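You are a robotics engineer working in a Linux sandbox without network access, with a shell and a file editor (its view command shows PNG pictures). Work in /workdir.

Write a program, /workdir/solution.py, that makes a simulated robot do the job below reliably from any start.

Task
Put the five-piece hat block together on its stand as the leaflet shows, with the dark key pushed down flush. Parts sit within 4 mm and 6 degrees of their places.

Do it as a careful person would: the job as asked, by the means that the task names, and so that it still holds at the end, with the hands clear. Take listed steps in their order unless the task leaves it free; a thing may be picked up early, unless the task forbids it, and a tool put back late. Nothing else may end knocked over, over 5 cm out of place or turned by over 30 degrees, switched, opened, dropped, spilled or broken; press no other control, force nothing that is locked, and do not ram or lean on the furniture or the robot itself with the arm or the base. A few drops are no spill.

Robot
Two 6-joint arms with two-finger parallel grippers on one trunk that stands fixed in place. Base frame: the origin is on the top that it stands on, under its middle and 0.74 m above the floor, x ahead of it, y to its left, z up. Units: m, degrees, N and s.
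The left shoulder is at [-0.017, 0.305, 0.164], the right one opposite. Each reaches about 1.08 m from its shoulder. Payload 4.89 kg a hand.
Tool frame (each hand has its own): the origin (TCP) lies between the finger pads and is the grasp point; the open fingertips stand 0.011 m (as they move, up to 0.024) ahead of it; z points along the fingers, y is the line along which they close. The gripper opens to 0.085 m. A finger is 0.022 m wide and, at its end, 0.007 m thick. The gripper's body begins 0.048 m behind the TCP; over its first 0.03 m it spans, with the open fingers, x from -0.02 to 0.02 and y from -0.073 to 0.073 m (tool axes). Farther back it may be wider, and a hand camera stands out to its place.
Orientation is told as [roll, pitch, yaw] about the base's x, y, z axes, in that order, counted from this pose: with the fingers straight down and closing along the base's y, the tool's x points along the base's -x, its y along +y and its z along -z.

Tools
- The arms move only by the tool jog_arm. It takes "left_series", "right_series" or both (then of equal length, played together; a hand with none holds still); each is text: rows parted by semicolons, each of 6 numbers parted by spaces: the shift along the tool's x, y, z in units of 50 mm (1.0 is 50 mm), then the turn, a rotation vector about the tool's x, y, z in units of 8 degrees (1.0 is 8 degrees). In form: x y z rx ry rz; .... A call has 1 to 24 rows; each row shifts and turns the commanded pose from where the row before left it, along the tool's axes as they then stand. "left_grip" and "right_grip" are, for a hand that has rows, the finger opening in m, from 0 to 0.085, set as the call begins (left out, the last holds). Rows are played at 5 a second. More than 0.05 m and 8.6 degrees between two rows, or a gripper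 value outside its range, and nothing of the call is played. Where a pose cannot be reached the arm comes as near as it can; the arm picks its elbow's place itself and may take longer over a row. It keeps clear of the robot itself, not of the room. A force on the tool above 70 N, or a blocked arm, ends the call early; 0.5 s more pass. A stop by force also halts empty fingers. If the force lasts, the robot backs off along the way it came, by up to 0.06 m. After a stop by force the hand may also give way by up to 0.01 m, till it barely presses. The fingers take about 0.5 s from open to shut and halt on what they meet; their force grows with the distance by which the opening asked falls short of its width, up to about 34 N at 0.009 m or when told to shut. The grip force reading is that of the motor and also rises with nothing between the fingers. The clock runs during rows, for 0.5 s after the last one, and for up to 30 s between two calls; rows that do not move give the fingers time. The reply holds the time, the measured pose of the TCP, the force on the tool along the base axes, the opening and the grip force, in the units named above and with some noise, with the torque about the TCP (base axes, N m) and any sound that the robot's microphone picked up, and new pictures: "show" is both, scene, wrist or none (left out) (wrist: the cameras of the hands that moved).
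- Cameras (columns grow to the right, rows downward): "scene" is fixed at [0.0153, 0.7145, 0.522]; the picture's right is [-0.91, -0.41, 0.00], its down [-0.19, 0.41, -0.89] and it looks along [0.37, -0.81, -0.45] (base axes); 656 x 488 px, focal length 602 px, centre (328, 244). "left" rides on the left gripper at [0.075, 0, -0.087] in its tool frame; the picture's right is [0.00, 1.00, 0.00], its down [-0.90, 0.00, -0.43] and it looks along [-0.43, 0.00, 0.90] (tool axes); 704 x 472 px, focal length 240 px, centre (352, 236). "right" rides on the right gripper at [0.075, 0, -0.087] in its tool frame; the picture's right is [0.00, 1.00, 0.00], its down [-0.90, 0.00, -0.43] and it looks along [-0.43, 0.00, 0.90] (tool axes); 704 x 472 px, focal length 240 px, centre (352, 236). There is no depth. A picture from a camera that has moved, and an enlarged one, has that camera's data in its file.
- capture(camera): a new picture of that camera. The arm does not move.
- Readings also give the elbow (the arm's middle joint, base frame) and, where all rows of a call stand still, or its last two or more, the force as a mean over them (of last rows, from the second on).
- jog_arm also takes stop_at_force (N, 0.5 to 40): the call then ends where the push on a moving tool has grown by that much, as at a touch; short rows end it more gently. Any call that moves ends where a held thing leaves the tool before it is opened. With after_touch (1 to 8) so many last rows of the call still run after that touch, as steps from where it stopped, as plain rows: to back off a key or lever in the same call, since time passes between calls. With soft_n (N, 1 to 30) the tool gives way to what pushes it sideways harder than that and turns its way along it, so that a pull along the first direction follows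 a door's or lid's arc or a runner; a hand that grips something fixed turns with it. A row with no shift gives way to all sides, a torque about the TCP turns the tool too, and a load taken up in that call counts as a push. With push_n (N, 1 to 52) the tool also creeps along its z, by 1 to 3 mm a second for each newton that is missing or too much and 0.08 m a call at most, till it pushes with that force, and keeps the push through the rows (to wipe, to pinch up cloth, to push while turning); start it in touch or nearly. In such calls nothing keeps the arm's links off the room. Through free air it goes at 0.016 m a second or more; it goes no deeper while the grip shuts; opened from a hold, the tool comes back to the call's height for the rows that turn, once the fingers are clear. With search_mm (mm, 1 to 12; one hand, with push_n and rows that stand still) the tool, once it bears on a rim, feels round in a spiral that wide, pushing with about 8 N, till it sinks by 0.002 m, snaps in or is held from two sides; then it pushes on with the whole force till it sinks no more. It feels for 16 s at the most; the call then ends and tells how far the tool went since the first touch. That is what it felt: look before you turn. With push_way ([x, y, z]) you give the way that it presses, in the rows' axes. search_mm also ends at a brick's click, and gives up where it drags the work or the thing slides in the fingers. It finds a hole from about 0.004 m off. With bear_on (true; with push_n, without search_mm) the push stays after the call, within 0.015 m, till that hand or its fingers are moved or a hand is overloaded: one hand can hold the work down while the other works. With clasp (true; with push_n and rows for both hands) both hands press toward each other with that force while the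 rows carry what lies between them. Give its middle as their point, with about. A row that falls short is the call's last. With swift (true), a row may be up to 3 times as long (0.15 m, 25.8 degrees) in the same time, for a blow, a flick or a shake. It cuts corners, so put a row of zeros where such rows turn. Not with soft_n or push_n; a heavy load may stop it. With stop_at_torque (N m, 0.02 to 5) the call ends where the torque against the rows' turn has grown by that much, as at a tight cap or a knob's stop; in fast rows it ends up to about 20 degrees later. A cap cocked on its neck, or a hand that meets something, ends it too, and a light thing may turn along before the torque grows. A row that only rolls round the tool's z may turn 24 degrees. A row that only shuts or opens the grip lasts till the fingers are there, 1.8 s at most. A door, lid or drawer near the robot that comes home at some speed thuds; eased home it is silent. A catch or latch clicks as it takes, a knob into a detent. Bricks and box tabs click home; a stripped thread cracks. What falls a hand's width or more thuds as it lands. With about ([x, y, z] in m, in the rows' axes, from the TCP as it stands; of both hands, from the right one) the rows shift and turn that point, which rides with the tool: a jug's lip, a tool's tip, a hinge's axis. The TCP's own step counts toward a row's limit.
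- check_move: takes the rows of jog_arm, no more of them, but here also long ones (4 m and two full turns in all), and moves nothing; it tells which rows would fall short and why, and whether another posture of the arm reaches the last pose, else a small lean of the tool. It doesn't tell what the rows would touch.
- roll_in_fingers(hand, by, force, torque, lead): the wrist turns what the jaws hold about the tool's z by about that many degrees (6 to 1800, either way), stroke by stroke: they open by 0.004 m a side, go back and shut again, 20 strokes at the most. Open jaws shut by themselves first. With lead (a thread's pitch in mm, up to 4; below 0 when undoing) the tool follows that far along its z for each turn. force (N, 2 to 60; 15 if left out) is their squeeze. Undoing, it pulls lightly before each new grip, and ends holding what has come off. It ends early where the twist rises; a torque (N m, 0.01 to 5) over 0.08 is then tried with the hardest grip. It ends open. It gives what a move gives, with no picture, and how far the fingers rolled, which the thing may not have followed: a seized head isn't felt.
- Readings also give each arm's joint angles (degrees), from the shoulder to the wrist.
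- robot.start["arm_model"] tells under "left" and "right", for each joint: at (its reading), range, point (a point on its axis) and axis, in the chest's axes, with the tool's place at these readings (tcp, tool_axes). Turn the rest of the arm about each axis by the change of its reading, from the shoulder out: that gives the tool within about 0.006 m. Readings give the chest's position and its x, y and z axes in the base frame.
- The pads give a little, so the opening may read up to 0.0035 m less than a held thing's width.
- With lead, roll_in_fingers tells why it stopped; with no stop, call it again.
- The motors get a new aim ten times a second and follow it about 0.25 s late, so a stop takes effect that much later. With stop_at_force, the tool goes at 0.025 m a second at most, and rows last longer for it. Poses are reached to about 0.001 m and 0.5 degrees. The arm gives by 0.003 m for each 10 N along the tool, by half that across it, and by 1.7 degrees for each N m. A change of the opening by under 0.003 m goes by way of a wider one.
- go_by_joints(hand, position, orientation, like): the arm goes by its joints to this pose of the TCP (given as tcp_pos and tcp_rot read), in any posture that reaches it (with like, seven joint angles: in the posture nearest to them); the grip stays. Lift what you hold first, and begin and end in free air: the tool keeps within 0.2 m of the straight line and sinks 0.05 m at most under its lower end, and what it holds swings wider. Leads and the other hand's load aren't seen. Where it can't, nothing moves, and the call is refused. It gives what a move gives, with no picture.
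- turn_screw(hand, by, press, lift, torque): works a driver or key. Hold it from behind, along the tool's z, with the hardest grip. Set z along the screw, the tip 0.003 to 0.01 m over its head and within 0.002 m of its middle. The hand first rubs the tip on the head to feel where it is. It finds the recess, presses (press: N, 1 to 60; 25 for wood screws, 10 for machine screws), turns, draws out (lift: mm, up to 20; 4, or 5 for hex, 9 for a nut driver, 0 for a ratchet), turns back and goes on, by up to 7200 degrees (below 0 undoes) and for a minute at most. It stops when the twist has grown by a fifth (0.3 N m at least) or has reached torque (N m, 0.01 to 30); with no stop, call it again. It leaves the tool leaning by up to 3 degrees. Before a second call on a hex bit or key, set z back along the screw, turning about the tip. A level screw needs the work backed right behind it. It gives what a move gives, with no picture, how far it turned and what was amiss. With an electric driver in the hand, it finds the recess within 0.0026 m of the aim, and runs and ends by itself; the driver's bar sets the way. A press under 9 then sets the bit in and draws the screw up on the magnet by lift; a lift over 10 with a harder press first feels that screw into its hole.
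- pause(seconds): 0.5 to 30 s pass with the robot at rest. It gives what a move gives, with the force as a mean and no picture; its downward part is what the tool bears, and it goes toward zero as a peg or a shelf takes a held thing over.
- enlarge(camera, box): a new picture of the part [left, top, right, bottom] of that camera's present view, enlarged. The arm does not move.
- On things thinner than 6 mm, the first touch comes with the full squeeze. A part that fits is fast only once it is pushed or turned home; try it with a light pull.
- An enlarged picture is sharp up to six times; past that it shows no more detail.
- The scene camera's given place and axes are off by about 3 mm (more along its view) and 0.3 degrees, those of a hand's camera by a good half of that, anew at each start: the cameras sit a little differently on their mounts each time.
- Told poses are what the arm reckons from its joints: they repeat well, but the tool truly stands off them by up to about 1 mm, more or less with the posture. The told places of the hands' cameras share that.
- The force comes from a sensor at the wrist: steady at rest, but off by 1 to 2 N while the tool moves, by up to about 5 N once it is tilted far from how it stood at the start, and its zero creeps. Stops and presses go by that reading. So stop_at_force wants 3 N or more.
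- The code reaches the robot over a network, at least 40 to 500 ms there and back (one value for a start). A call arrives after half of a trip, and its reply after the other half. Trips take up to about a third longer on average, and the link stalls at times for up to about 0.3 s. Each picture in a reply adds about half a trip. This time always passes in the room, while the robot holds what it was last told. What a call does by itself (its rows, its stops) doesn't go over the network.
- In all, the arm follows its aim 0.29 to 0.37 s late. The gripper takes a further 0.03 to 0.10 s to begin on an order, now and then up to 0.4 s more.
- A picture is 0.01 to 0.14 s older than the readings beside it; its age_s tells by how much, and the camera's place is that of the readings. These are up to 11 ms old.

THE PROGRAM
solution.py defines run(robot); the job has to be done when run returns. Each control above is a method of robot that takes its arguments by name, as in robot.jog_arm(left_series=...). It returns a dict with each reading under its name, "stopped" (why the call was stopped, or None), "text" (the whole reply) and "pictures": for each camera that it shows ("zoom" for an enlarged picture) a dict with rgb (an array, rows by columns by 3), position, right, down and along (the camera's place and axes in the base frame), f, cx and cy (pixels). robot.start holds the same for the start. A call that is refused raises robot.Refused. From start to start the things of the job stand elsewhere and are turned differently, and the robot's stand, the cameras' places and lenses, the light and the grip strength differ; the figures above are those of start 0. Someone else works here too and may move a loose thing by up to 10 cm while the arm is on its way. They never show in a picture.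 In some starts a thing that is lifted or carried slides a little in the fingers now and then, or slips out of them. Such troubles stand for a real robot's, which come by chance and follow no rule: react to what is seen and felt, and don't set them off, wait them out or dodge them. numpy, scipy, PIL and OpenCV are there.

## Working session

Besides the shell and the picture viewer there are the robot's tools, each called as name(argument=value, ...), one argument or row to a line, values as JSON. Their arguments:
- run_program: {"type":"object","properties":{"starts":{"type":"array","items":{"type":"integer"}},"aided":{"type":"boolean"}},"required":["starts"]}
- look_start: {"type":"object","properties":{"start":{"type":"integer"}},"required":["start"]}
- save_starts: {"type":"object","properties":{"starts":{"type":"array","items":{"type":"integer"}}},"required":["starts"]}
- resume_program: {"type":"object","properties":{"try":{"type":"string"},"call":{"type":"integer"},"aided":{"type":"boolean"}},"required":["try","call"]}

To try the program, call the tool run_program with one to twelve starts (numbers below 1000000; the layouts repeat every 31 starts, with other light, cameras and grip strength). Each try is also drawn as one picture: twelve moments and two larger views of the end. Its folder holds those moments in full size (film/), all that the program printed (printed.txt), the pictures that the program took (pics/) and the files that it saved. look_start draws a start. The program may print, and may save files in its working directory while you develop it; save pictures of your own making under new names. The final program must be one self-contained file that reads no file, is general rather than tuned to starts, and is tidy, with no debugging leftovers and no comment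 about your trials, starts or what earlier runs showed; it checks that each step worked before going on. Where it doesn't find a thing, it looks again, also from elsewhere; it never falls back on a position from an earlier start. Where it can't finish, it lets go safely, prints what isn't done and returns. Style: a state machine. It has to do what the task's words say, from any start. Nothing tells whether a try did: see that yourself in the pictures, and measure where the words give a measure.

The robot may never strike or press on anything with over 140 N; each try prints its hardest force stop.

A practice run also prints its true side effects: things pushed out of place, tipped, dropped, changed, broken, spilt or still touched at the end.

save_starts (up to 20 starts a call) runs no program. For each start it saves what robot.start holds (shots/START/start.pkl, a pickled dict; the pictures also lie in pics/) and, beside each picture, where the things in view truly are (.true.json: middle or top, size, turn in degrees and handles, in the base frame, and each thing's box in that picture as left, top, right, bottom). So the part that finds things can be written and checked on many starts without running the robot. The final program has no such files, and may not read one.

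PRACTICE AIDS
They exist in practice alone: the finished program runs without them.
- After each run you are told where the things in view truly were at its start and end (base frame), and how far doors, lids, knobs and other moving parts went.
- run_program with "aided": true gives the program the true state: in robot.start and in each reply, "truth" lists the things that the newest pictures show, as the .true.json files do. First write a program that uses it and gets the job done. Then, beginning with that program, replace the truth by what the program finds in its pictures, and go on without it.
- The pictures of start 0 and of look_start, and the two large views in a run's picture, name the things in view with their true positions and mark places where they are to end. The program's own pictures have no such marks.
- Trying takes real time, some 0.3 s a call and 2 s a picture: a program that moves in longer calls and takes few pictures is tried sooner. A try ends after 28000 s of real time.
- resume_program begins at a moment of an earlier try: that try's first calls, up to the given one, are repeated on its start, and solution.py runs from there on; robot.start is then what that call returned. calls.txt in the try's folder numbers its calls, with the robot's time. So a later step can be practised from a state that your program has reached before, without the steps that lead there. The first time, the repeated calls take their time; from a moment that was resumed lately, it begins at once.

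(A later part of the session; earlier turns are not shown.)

View /workdir/v/m.png

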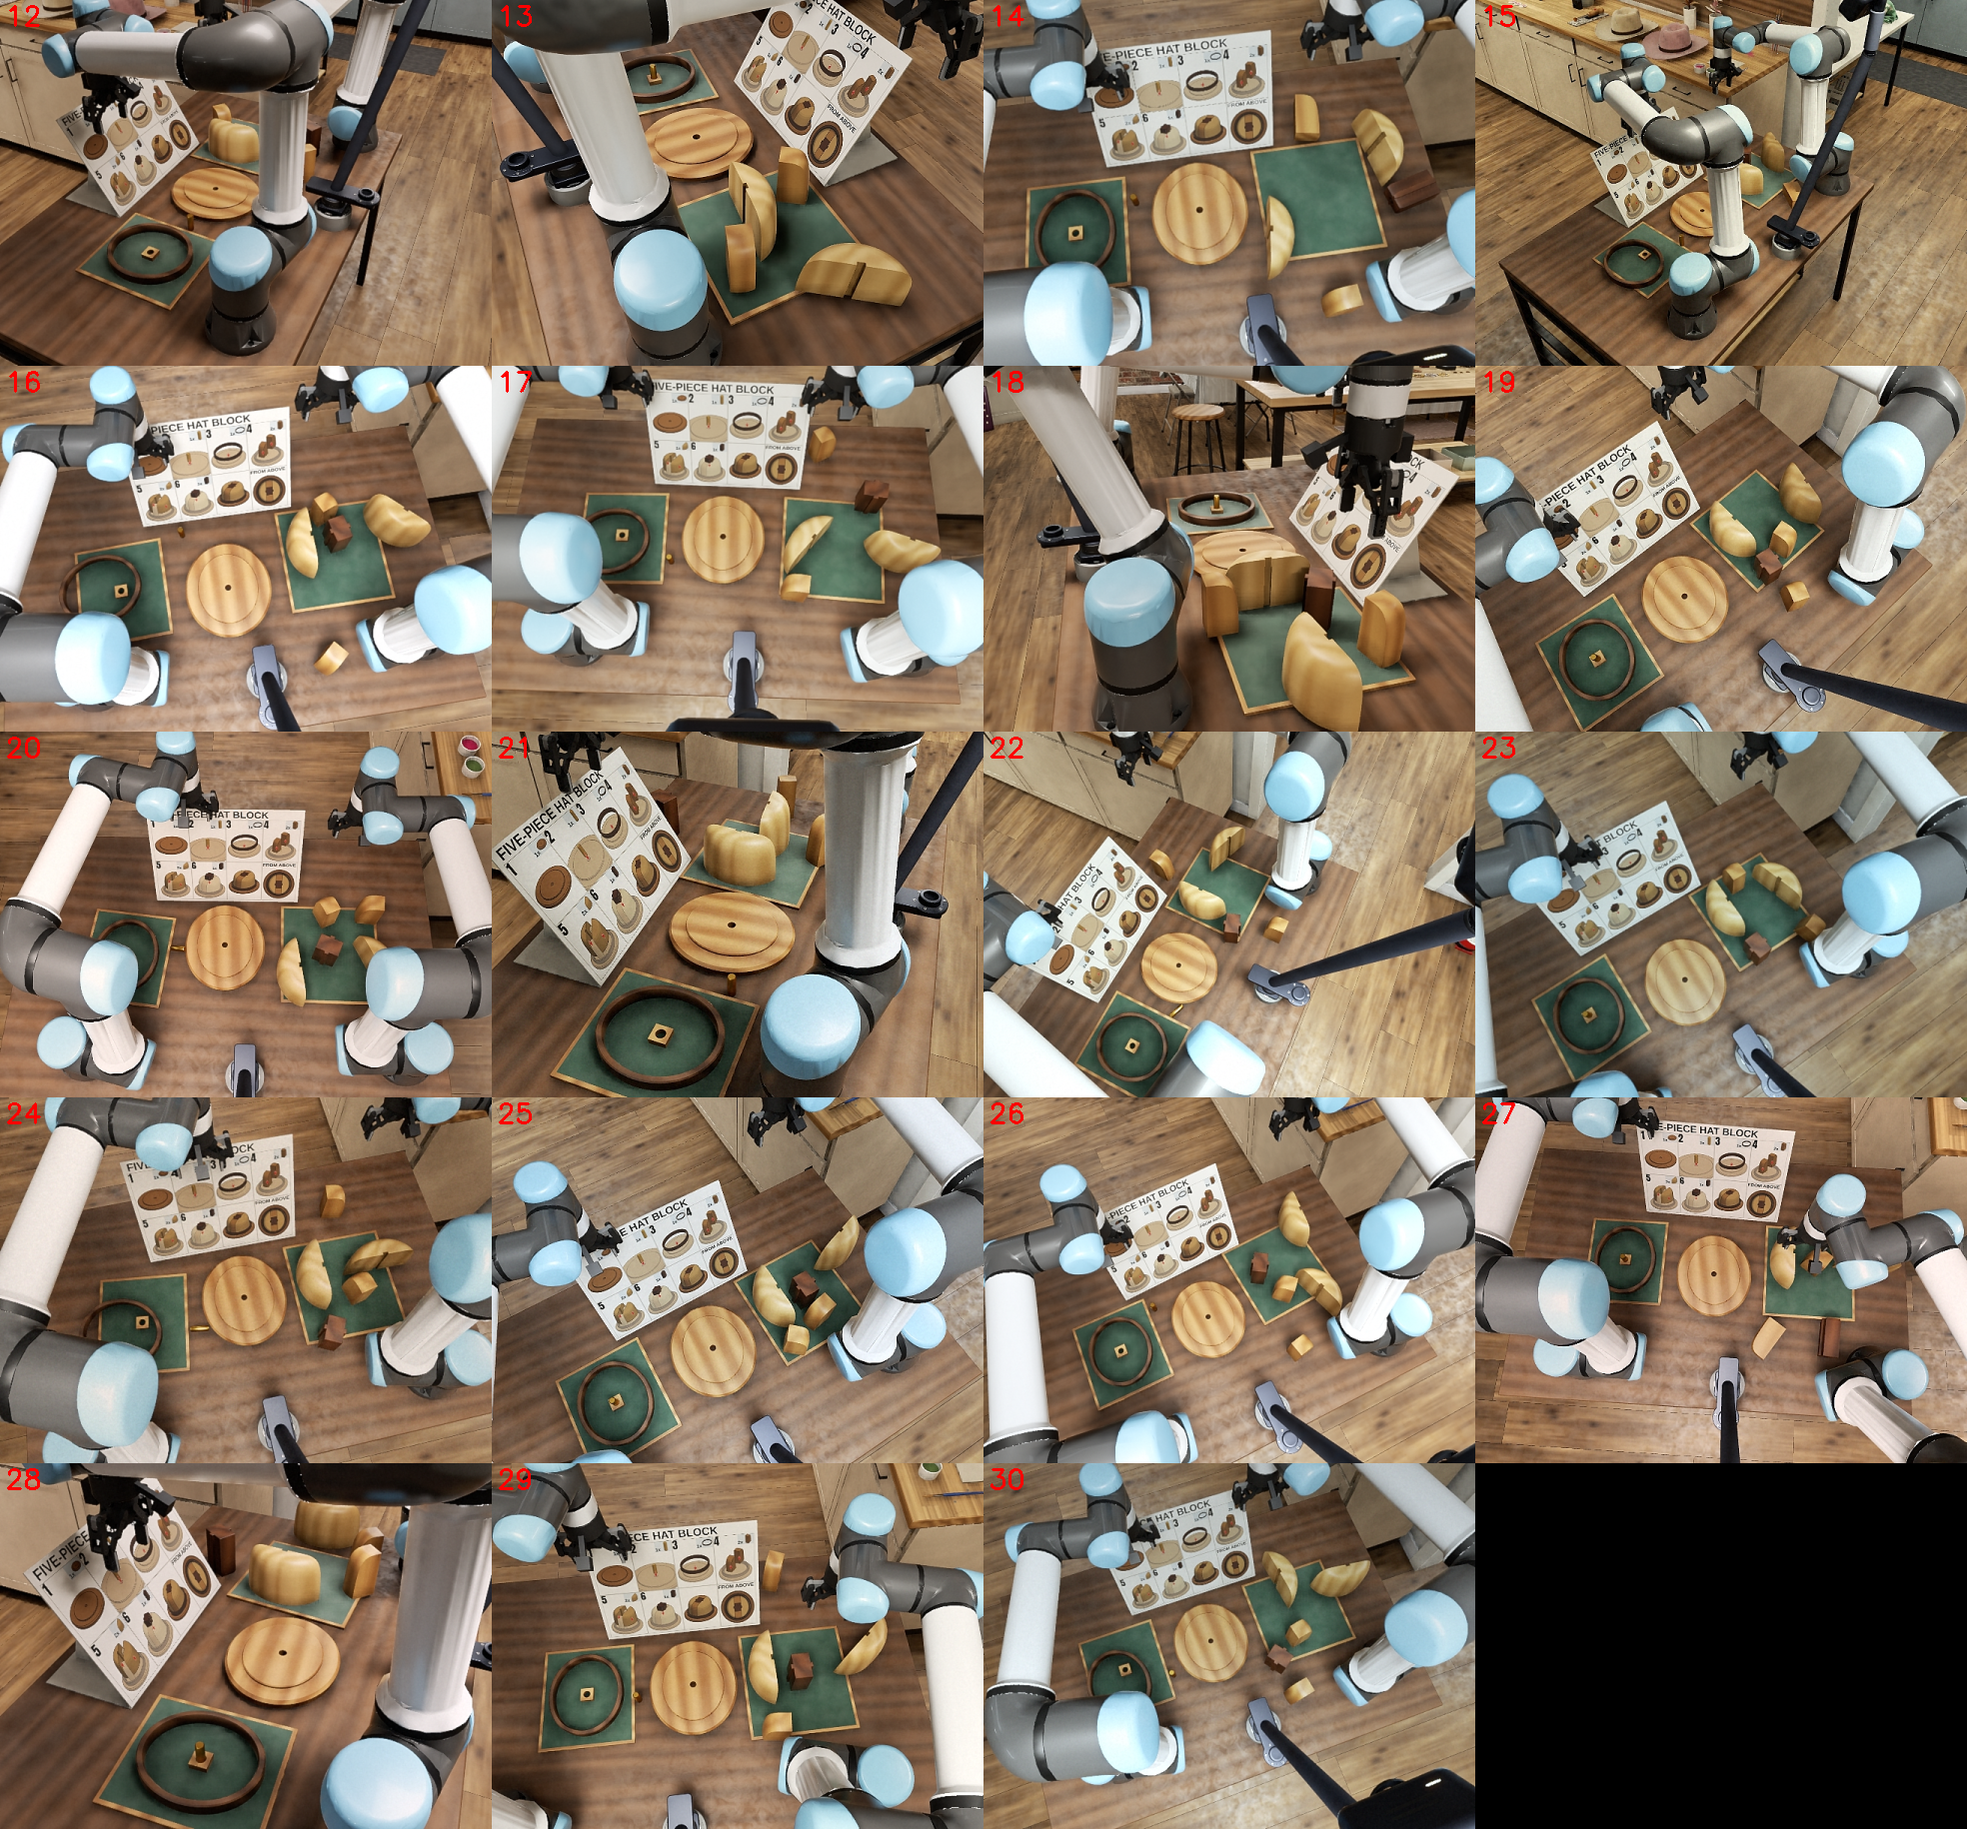

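```bash
cd /workdir; cat > solution.py <<'E'
import numpy as np, pickle
def run(robot):
    print([m for m in dir(robot) if not m.startswith('_')])
    r=robot.enlarge(camera='scene',box=[180,20,420,200])
    print(r['text']); print({k:v for k,v in r['pictures']['zoom'].items() if k!='rgb'}, r['pictures']['zoom']['rgb'].shape)
    for y in (60,115):
        for x in (190,245,300,355):
            robot.enlarge(camera='scene',box=[x-10,y-12,x+65,y+60])
    r=robot.enlarge(camera='scene',box=[360,130,540,350])
    r=robot.enlarge(camera='scene',box=[410,250,500,340])
    r=robot.enlarge(camera='scene',box=[220,170,360,310])
    r=robot.enlarge(camera='scene',box=[80,160,240,310])
    r=robot.jog_arm(right_series='0 0 -0.5 0 0 0; 0 0 -0.5 0 0 0',show='wrist')
    print(r['text'])
    print({k:v for k,v in r.items() if k not in('text','pictures')})
E
```

```text
(no output)
```

run_program(
  starts=[7],
  aided=true,
)

```text
start 7: the program ran to its end; ended at 8 s after 14 calls; force stops 0; side effects: none; picture: runs/004_start7/film.png
truly, at the start (base frame, m): hat block stand middle [0.352, 0.053, 0.015], turned -91.0 degrees; oval block collar middle [0.35, 0.335, 0.02], turned -90.0 degrees; brass block peg middle [0.342, 0.197, 0.024], turned 128.0 degrees; long block piece middle [0.474, -0.25, 0.063], turned 75.0 degrees; short block piece middle [0.339, -0.233, 0.063], turned -152.0 degrees; long block piece middle [0.38, -0.14, 0.063], turned 90.0 degrees; short block piece middle [0.23, -0.151, 0.063], turned -93.0 degrees; dark block key middle [0.23, -0.243, 0.04], turned -55.0 degrees; hat block leaflet middle [0.6, 0.06, 0.133], turned -90.0 degrees; block piece board middle [0.35, -0.235, 0.004], turned -90.0 degrees; collar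 board middle [0.35, 0.335, 0.01], turned -90.0 degrees
truly, at the end (base frame, m): hat block stand middle [0.352, 0.053, 0.015], turned -91.0 degrees; oval block collar middle [0.35, 0.335, 0.02], turned -90.0 degrees; brass block peg middle [0.342, 0.197, 0.024], turned 128.0 degrees; long block piece middle [0.474, -0.25, 0.063], turned 75.0 degrees; short block piece middle [0.339, -0.233, 0.063], turned -152.0 degrees; long block piece middle [0.38, -0.14, 0.063], turned 90.0 degrees; short block piece middle [0.23, -0.151, 0.063], turned -93.0 degrees; dark block key middle [0.23, -0.243, 0.04], turned -55.0 degrees; hat block leaflet middle [0.6, 0.06, 0.133], turned -90.0 degrees; block piece board middle [0.35, -0.235, 0.004], turned -90.0 degrees; collar board middle [0.35, 0.335, 0.01], turned -90.0 degrees
42]
chest axes: [[1.0, 0.0, 0.0], [0.0, 1.0, 0.0], [0.0, 0.0, 1.0]]
{'stopped': None, 'time': 7.3, 'left_tcp_pos': [0.5373, 0.162, 0.3256], 'left_tcp_rot': [0.0, 0.0, 0.0], 'left_contact_force': [0.1, 0.0, 0.0], 'left_moment': [0.0, -0.02, 0.0], 'left_width': 0.0852, 'left_grasp_force': 0.1, 'left_joint angles': [14.1, 4.6, 0.0, 88.3, 92.9, 90.0, 14.1], 'left_elbow': [0.0919, 0.4051, 0.5879], 'right_tcp_pos': [0.5715, -0.302, 0.3087], 'right_tcp_rot': [0.1, 0.0, -0.1], 'right_contact_force': [-0.1, -0.2, -0.6], 'right_moment': [0.03, -0.01, -0.02], 'right_width': 0.0852, 'right_grasp_force': 0.0, 'right_joint angles': [-1.8, 2.4, 0.0, 93.2, 95.5, 89.9, -1.7], 'right_elbow': [0.0781, -0.414, 0.589], "right joints allow a turn about the tool's z of": [170.0, -170.0], 'chest position': [0.0001, 0.0001, 0.1642], 'chest axes': [[1.0, 0.0, 0.0], [0.0, 1.0, 0.0], [0.0, 0.0, 1.0]], 'truth': [{'name': 'hat block stand', 'centre': [0.352, 0.053, 0.015], 'size':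 [0.228, 0.256, 0.03], 'yaw': -91.0, 'tilt': 0, 'foot_top_z': [0.0, 0.03]}, {'name': 'oval block collar', 'centre': [0.35, 0.335, 0.02], 'size': [0.186, 0.214, 0.024], 'yaw': -90.0, 'tilt': 0, 'foot_top_z': [0.008, 0.032]}, {'name': 'brass block peg', 'centre': [0.342, 0.197, 0.024], 'size': [0.016, 0.016, 0.048], 'yaw': 128.0, 'tilt': 0, 'foot_top_z': [0.0, 0.048]}, {'name': 'long block piece', 'centre': [0.474, -0.25, 0.063], 'size': [0.058, 0.18, 0.11], 'yaw': 75.0, 'tilt': 0, 'foot_top_z': [0.008, 0.118]}, {'name': 'short block piece', 'centre': [0.339, -0.233, 0.063], 'size': [0.043, 0.062, 0.11], 'yaw': -152.0, 'tilt': 0, 'foot_top_z': [0.008, 0.118]}, {'name': 'long block piece', 'centre': [0.38, -0.14, 0.063], 'size': [0.058, 0.18, 0.11], 'yaw': 90.0, 'tilt': 0, 'foot_top_z': [0.008, 0.118]}, {'name': 'short block piece', 'centre': [0.23, -0.151, 0.063], 'size': [0.043, 0.062, 0.11], 'yaw': -93.0, 'tilt': 0, 'foot_top_z': [0.008, 0.118]}, {'name': 'dark block key', 'centre': [0.23, -0.243, 0.04], 'size': [0.054, 0.063, 0.11], 'yaw': -55.0, 'tilt': 90, 'foot_top_z': [0.008, 0.071]}, {'name': 'hat block leaflet', 'centre': [0.6, 0.06, 0.133], 'size': [0.42, 0.193, 0.265], 'yaw': -90.0, 'tilt': 0, 'foot_top_z': [0.0, 0.265]}, {'name': 'block piece board', 'centre': [0.35, -0.235, 0.004], 'size': [0.28, 0.29, 0.008], 'yaw': -90.0, 'tilt': 0, 'foot_top_z': [0.0, 0.008]}, {'name': 'collar board', 'centre': [0.35, 0.335, 0.01], 'size': [0.24, 0.27, 0.02], 'yaw': -90.0, 'tilt': 0, 'foot_top_z': [0.0, 0.02]}]}
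```

```bash
cd /workdir; ls runs/004_start7 runs/004_start7/pics; head -50 runs/004_start7/printed.txt | cut -c1-400; cat runs/004_start7/calls.txt
```

```text
runs/004_start7:
calls.txt
film
film.png
pics
printed.txt
solution.py

runs/004_start7/pics:
000_left.json
000_left.png
000_right.json
000_right.png
000_scene.json
000_scene.png
001_zoom.json
001_zoom.png
002_zoom.json
002_zoom.png
003_zoom.json
003_zoom.png
004_zoom.json
004_zoom.png
005_zoom.json
005_zoom.png
006_zoom.json
006_zoom.png
007_zoom.json
007_zoom.png
008_zoom.json
008_zoom.png
009_zoom.json
009_zoom.png
010_zoom.json
010_zoom.png
011_zoom.json
011_zoom.png
012_zoom.json
012_zoom.png
014_zoom.json
014_zoom.png
015_right.json
015_right.png
['Refused', 'start']
2.71 times; it has an f, cx and cy of its own
{'position': array([-0.0432, -0.0481,  1.0524]), 'right': array([ 0.063, -0.998,  0.   ]), 'down': array([-0.9371, -0.0592, -0.3439]), 'along': array([ 0.3432,  0.0217, -0.939 ]), 'f': 1530.7, 'cx': 403.9, 'cy': 607.3, 'age_s': 0.103} (488, 656, 3)
time: 7.3
left_tcp_pos: [0.5373, 0.162, 0.3256]
left_tcp_rot: [0.0, 0.0, 0.0]
left_contact_force: [0.1, 0.0, 0.0]
left_moment: [0.0, -0.02, 0.0]
left_width: 0.0852
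left_grasp_force: 0.1
left_joint angles: [14.1, 4.6, 0.0, 88.3, 92.9, 90.0, 14.1]
left_elbow: [0.0919, 0.4051, 0.5879]
right_tcp_pos: [0.5715, -0.302, 0.3087]
right_tcp_rot: [0.1, 0.0, -0.1]
right_contact_force: [-0.1, -0.2, -0.6]
right_moment: [0.03, -0.01, -0.02]
right_width: 0.0852
right_grasp_force: 0.0
right_joint angles: [-1.8, 2.4, 0.0, 93.2, 95.5, 89.9, -1.7]
right_elbow: [0.0781, -0.414, 0.589]
right joints allow a turn about the tool's z of: [170.0, -170.0]
chest position: [0.0001, 0.0001, 0.1642]
chest axes: [[1.0, 0.0, 0.0], [0.0, 1.0, 0.0], [0.0, 0.0, 1.0]]
{'stopped': None, 'time': 7.3, 'left_tcp_pos': [0.5373, 0.162, 0.3256], 'left_tcp_rot': [0.0, 0.0, 0.0], 'left_contact_force': [0.1, 0.0, 0.0], 'left_moment': [0.0, -0.02, 0.0], 'left_width': 0.0852, 'left_grasp_force': 0.1, 'left_joint angles': [14.1, 4.6, 0.0, 88.3, 92.9, 90.0, 14.1], 'left_elbow': [0.0919, 0.4051, 0.5879], 'right_tcp_pos': [0.5715, -0.302, 0.3087], 'right_tcp_rot': [0.1, 0.0, -
1 0.2 s enlarge
2 0.7 s enlarge
3 1.2 s enlarge
4 1.6 s enlarge
5 2.1 s enlarge
6 2.6 s enlarge
7 3.0 s enlarge
8 3.5 s enlarge
9 4.0 s enlarge
10 4.5 s enlarge
11 5.0 s enlarge
12 5.4 s enlarge
13 5.9 s enlarge
14 7.3 s jog_arm
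```

```bash
cd /workdir; python3 -c "
import cv2,numpy as np
ims=[cv2.imread(f'runs/004_start7/pics/{s:03d}_zoom.png') for s in [1,2,3,4,5,6,7,8,9,10,11,12]]
cv2.imwrite('v/m.png',np.vstack([np.hstack(ims[i*3:i*3+3]) for i in range(4)]))
"
```

```text
(no output)
```

View /workdir/v/m.png

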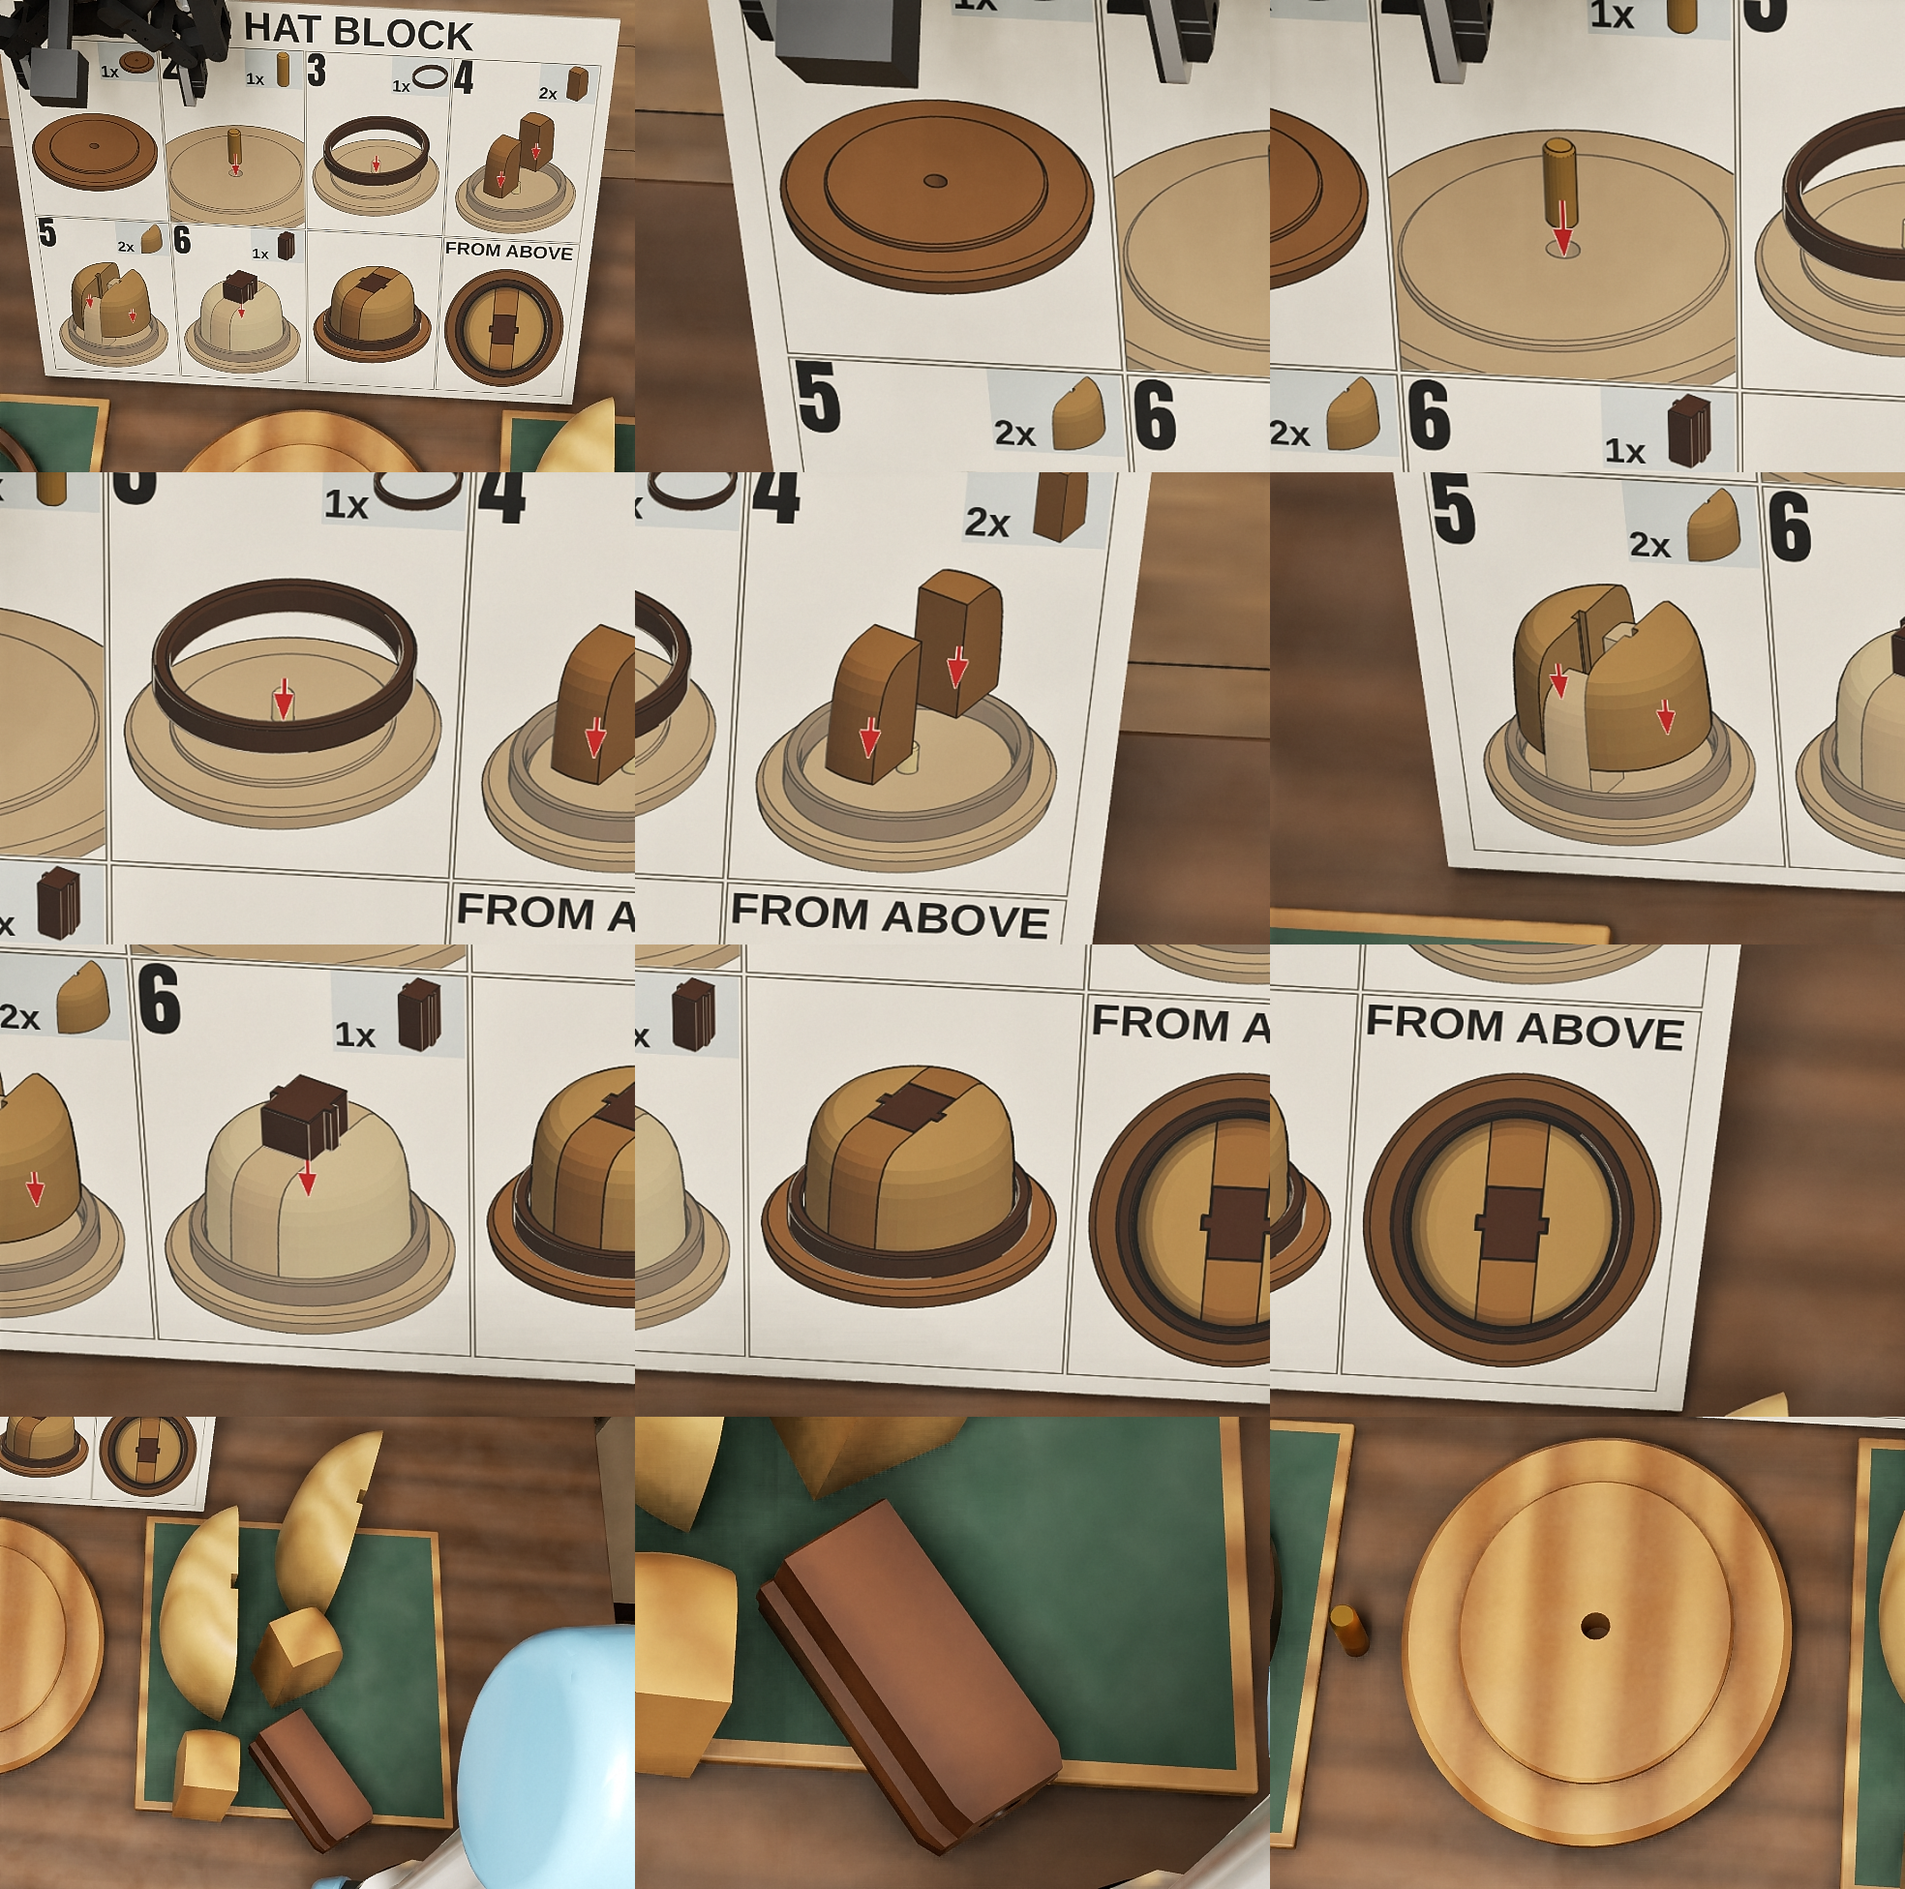

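```bash
cd /workdir; mkdir -p dev; cat > dev/x0.py <<'E'
import numpy as np, pickle
from scipy.spatial.transform import Rotation as Rot
R0=np.diag([-1.,1,-1])
CAM_P=np.array([0.075,0,-0.087])
def ori(yaw=0,pitch=0,roll=0):
    return Rot.from_euler('xyz',[roll,pitch,yaw],degrees=True).as_matrix()@R0
class Arm:
    def __init__(s,robot,hand):
        s.robot,s.hand=robot,hand; s.take(robot.start); s.cp,s.cR=s.p.copy(),s.R.copy()
    def take(s,r):
        s.r=r; s.p=np.array(r[s.hand+'_tcp_pos']); s.R=Rot.from_euler('xyz',r[s.hand+'_tcp_rot'],degrees=True).as_matrix()@R0
        s.q=np.array(r[s.hand+'_joint angles']); s.F=np.array(r[s.hand+'_contact_force']); s.w=r[s.hand+'_width']
    def go(s,p,R=None,step=0.045,turn=8,grip=None,hold=0,**kw):
        p=np.array(p,float); R=s.cR if R is None else R
        rv=Rot.from_matrix(s.cR.T@R).as_rotvec()
        n=max(1,int(np.ceil(max(np.linalg.norm(p-s.cp)/step,np.degrees(np.linalg.norm(rv))/turn))))
        rows=[]
        for k in range(n):
            Rk=s.cR@Rot.from_rotvec(rv*k/n).as_matrix()
            rows.append(np.r_[Rk.T@(p-s.cp)/n/0.05,np.degrees(rv)/n/8])
        rows+= [np.zeros(6)]*hold
        for i in range(0,len(rows),24):
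            a={s.hand+'_series':'; '.join(' '.join('%.5f'%v for v in r) for r in rows[i:i+24])}
            if grip is not None: a[s.hand+'_grip']=grip
            r=s.robot.jog_arm(**a,**kw); s.take(r)
            if r['stopped']: break
        print(s.hand,'go',p.round(4),'err',((s.p-p)*1000).round(1),np.degrees(Rot.from_matrix(s.R@R.T).as_rotvec()).round(2),'F',s.F,'w',s.w,'q',s.q,r['stopped'] or '', r.get('sound',''))
        if r['stopped']: s.cp,s.cR=s.p.copy(),s.R.copy()
        else: s.cp,s.cR=p,R
        return r
E
cat dev/x0.py > solution.py; cat >> solution.py <<'E'
def run(robot):
    L,Rr=Arm(robot,'left'),Arm(robot,'right')
    Rr.go([0.45,-0.3,0.35],ori(0)); robot.capture(camera='right')
    Rr.go([0.25,-0.3,0.35],ori(0)); r=robot.capture(camera='right'); print(r['text'],r.keys())
    Rr.go([0.25,-0.3,0.35],ori(0));
    Rr.go([0.25,-0.3,0.35],ori(0));
    Rr.go([0.25,-0.3,0.35],ori(0));
    Rr.go([0.3,-0.3,0.35],ori(0,25)); robot.capture(camera='right')
    Rr.go([0.3,-0.1,0.3],ori(90,0)); robot.capture(camera='right')
    Rr.go([0.2,-0.1,0.25],ori(170,0)); robot.capture(camera='right')
    Rr.go([0.3,-0.2,0.3],ori(45,0)); robot.capture(camera='right')
    Rr.go([0.45,-0.3,0.35],ori(0))
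    L.go([0.35,0.3,0.35],ori(0,25)); robot.capture(camera='left')
    L.go([0.35,0.05,0.25],ori(0,0)); robot.capture(camera='left')
    L.go([0.35,0.05,0.15],ori(0,0)); robot.capture(camera='left')
    L.go([0.35,0.33,0.15],ori(0,0)); robot.capture(camera='left')
E
```

```text
(no output)
```

run_program(
  starts=[27],
  aided=true,
)

```text
start 27: the program ran to its end; ended at 37 s after 24 calls; force stops 0; side effects: none; picture: runs/005_start27/film.png
truly, at the start (base frame, m): hat block stand middle [0.319, 0.059, 0.015], turned -83.0 degrees; oval block collar middle [0.35, 0.335, 0.02], turned -90.0 degrees; brass block peg middle [0.35, 0.335, 0.032], turned -90.0 degrees; long block piece middle [0.395, -0.398, 0.061], turned -1.0 degrees; short block piece middle [0.138, -0.105, 0.022], turned 68.0 degrees; long block piece middle [0.38, -0.14, 0.063], turned 90.0 degrees; short block piece middle [0.37, -0.24, 0.063], turned -36.0 degrees; dark block key middle [0.149, -0.29, 0.032], turned -95.0 degrees; block piece board middle [0.35, -0.235, 0.004], turned -90.0 degrees; hat block leaflet middle [0.609, 0.077, 0.133], turned -91.0 degrees; collar board middle [0.35, 0.335, 0.01], turned -90.0 degrees
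truly, at the end (base frame, m): hat block stand middle [0.319, 0.059, 0.015], turned -83.0 degrees; oval block collar middle [0.35, 0.335, 0.02], turned -90.0 degrees; brass block peg middle [0.35, 0.335, 0.032], turned -90.0 degrees; long block piece middle [0.395, -0.398, 0.061], turned -1.0 degrees; short block piece middle [0.138, -0.105, 0.022], turned 68.0 degrees; long block piece middle [0.38, -0.14, 0.063], turned 90.0 degrees; short block piece middle [0.37, -0.24, 0.063], turned -36.0 degrees; dark block key middle [0.149, -0.29, 0.032], turned -95.0 degrees; collar board middle [0.35, 0.335, 0.01], turned -90.0 degrees; hat block leaflet middle [0.609, 0.077, 0.133], turned -91.0 degrees; block piece board middle [0.35, -0.235, 0.004], turned -90.0 degrees
right go [ 0.45 -0.3   0.35] err [-0.2  0.  -0.3] [ 0.2  0.2 -0. ] F [-0.7  0.5  0.3] w 0.0853 q [ -2.2 -14.4   0.  102.   87.3  89.8  -2.2]  
right go [ 0.25 -0.3   0.35] err [-0.8 -0.1 -0.2] [ 0.2 -0.3  0. ] F [ 0.  -0.1  0.3] w 0.0853 q [ -4.6 -43.9   0.  115.9  72.2  89.8  -4.6]  
taken dict_keys(['stopped', 'text', 'taken', 'truth', 'pictures'])
right go [ 0.25 -0.3   0.35] err [ 0.1  0.  -0.4] [0.1 0.  0. ] F [-0.5  0.1  0.4] w 0.0853 q [ -4.5 -43.6   0.  115.8  72.2  89.9  -4.5]  
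right go [ 0.25 -0.3   0.35] err [ 0.1  0.  -0.5] [0.1 0.  0. ] F [-0.2  0.   0.4] w 0.0853 q [ -4.5 -43.6   0.  115.8  72.2  89.9  -4.5]  
right go [ 0.25 -0.3   0.35] err [ 0.1  0.  -0.4] [0.1 0.  0. ] F [0.1 0.3 0.1] w 0.0853 q [ -4.5 -43.6   0.  115.8  72.2  89.9  -4.5]  
right go [ 0.3  -0.3   0.35] err [-0.2  0.1 -0.4] [0. 0. 0.] F [-0.9  0.2  0.1] w 0.0853 q [ -2.3 -19.6   0.  102.8  58.1  91.   -2.1]  
right go [ 0.3 -0.1  0.3] err [0.1 0.3 0.1] [-0.1  0.   0. ] F [-0.4  0.1  0. ] w 0.0853 q [ 33.7 -15.4   0.  110.1  94.6  90.1 -56.4]  
right go [ 0.2  -0.1   0.25] err [0.  0.6 0.8] [ 0.06 -0.21 -0.1 ] F [0.  0.2 0.1] w 0.0853 q [  43.9  -22.8    0.   122.1   99.5   90.1 -126. ]  
right go [ 0.3 -0.2  0.3] err [0.  0.4 0.2] [ 0.07  0.07 -0.2 ] F [0.  0.5 0. ] w 0.0853 q [ 18.2 -27.3   0.  117.2  89.9  89.9 -26.6]  
right go [ 0.45 -0.3   0.35] err [-0.1  0.2 -0.3] [ 0.1  0.1 -0.1] F [-0.7  0.3  0.2] w 0.0853 q [ -2.1 -14.5   0.  102.1  87.6  89.9  -2. ]  
left go [0.35 0.3  0.35] err [0.  0.3 0.2] [ 0.  -0.4  0.1] F [-0.7  0.8  1. ] w 0.0853 q [ -2.1 -13.    0.   98.1  60.5  90.8  -1.8]  
left go [0.35 0.05 0.25] err [-0.4 -0.3 -0.2] [ 0.5  0.1 -0.2] F [-0.1  0.2 -0.2] w 0.0853 q [ 35.6  -3.7   0.  107.9 103.8  90.3  35.4]  
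left go [0.35 0.05 0.15] err [ 0.4 -0.6  0.3] [ 0.2 -0.  -0.2] F [-0.5  0.   0.6] w 0.0853 q [ 35.5   1.7   0.  118.3 119.9  90.2  35.3]  
left go [0.35 0.33 0.15] err [ 0.1 -0.9 -0.4] [-0.1 -0.1 -0.2] F [ 0.2 -0.5 -0.1] w 0.0853 q [ -8.9 -26.3   0.  139.4 113.1  89.9  -9.1]
```

```bash
cd /workdir; cat > mont.py <<'E'
import sys,cv2,numpy as np,glob
# usage: mont.py cols scale files...
cols=int(sys.argv[1]); sc=float(sys.argv[2]); fs=sys.argv[3:]
ims=[]
for f in fs:
    i=cv2.imread(f); 
    c=np.zeros((488,704,3),np.uint8)
    if i.shape[0]>488 or i.shape[1]>704:
        k=min(488/i.shape[0],704/i.shape[1]); i=cv2.resize(i,None,fx=k,fy=k,interpolation=cv2.INTER_AREA)[:488,:704]
    c[:i.shape[0],:i.shape[1]]=i
    c=cv2.resize(c,None,fx=sc,fy=sc,interpolation=cv2.INTER_AREA)
    cv2.putText(c,f.split('/')[-1][:-4],(3,14),0,0.5,(0,255,255),1); ims.append(c)
while len(ims)%cols: ims.append(ims[0]*0)
cv2.imwrite('/workdir/v/m.png',np.vstack([np.hstack(ims[i:i+cols]) for i in range(0,len(ims),cols)]))
E
python3 mont.py 3 0.92 $(ls runs/005_start27/pics/*.png | grep -v 000_)
```

```text
(no output)
```

View /workdir/v/m.png

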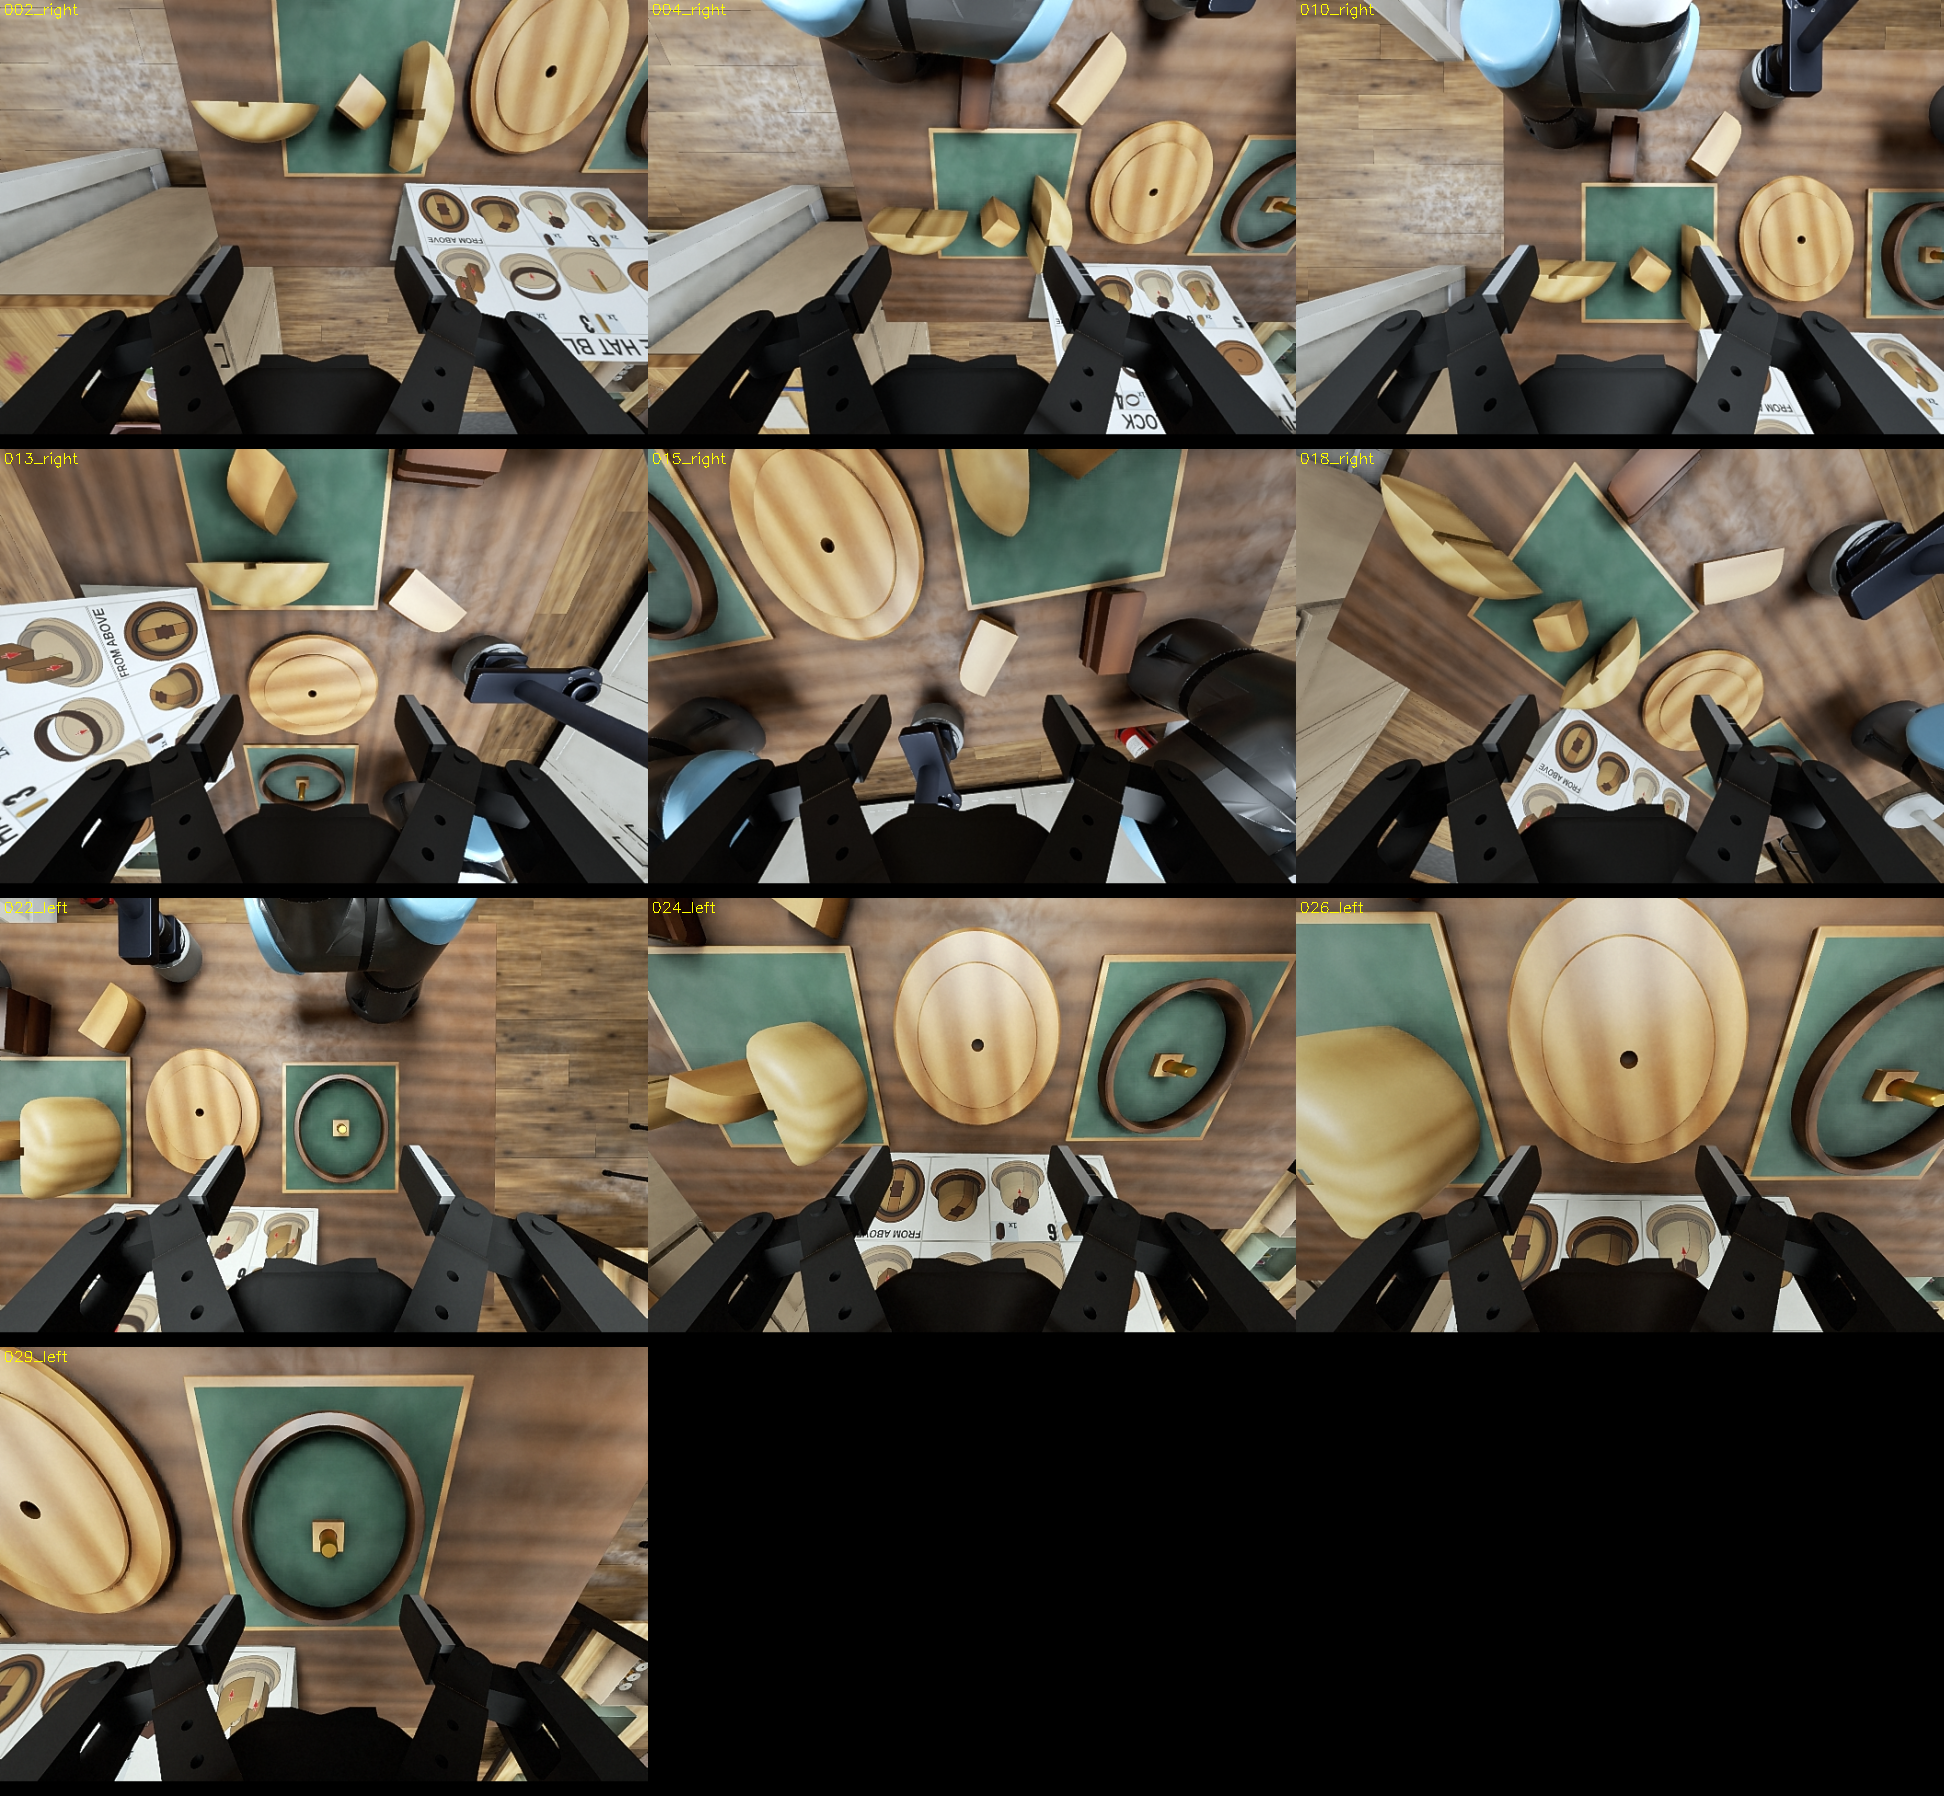

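```bash
cd /workdir; cat >> dev/x0.py <<'E'
CAM_R=np.array([[0,1,0],[-0.9026,0,-0.4305],[-0.4305,0,0.9026]]).T
def look(arm,target,dist,yaw,pitch,rad,up=0.0):
    """camera at dist from target; target lies 'up' degrees above the optical axis"""
    R=ori(yaw,pitch); a=np.radians(up)
    d=R@CAM_R@np.array([0,-np.sin(a),np.cos(a)])
    c=np.array(target)-d*dist
    p=c-R@CAM_P
    arm.go(p,R,hold=2)
    u=352; v=236-240*np.tan(a); h=240*rad/dist/np.cos(a)**2
    return arm.robot.enlarge(camera=arm.hand,box=[int(u-1.4*h),int(max(0,v-h)),int(u+1.4*h),int(v+h)])
E
cat dev/x0.py > solution.py; cat >> solution.py <<'E'
def run(robot):
    L,Rr=Arm(robot,'left'),Arm(robot,'right')
    Rr.go([0.3,-0.25,0.35],ori(0))
    S=[0.138,-0.105,0.03]
    look(Rr,S,0.28,60,0,0.075,25.5)
    look(Rr,S,0.28,150,0,0.075,25.5)
    look(Rr,S,0.3,150,-10,0.075,0)
    K=[0.149,-0.29,0.03]
    Rr.go([0.3,-0.25,0.35],ori(170))
    look(Rr,K,0.34,175,0,0.075,0)
    Rr.go([0.3,-0.25,0.35],ori(90))
    Rr.go([0.45,-0.3,0.35],ori(0))
    P=[0.395,-0.398,0.06]
    look(Rr,P,0.3,0,0,0.1,25.5)
    Rr.go([0.45,-0.3,0.35],ori(90))
    look(Rr,P,0.3,180,-40,0.08,0)
    Rr.go([0.5,-0.4,0.35],ori(90))
    look(Rr,P,0.3,90,-40,0.08,0)
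    Rr.go([0.5,-0.4,0.35],ori(0))
    C=[0.35,0.335,0.02]
    L.go([0.4,0.3,0.35],ori(0))
    look(L,C,0.25,0,0,0.12,25.5)
    look(L,C,0.25,-90,-35,0.09,0)
    look(L,[0.35,0.335,0.035],0.2,-90,-35,0.03,0)
    look(L,[0.35,0.335-0.088,0.02],0.25,-90,-35,0.03,0)
    look(L,[0.35+0.10,0.335,0.02],0.25,-90,-35,0.03,0)
    L.go([0.35,0.2,0.3],ori(-45))
    T=[0.319,0.059,0.03]
    look(L,T,0.25,0,0,0.135,25.5)
    look(L,T,0.2,0,0,0.03,25.5)
    look(L,T,0.28,-90,-35,0.1,0)
    look(L,T,0.2,-90,-15,0.03,0)
    look(L,[0.319-0.11,0.045,0.03],0.25,-90,-35,0.035,0)
E
```

```text
(no output)
```

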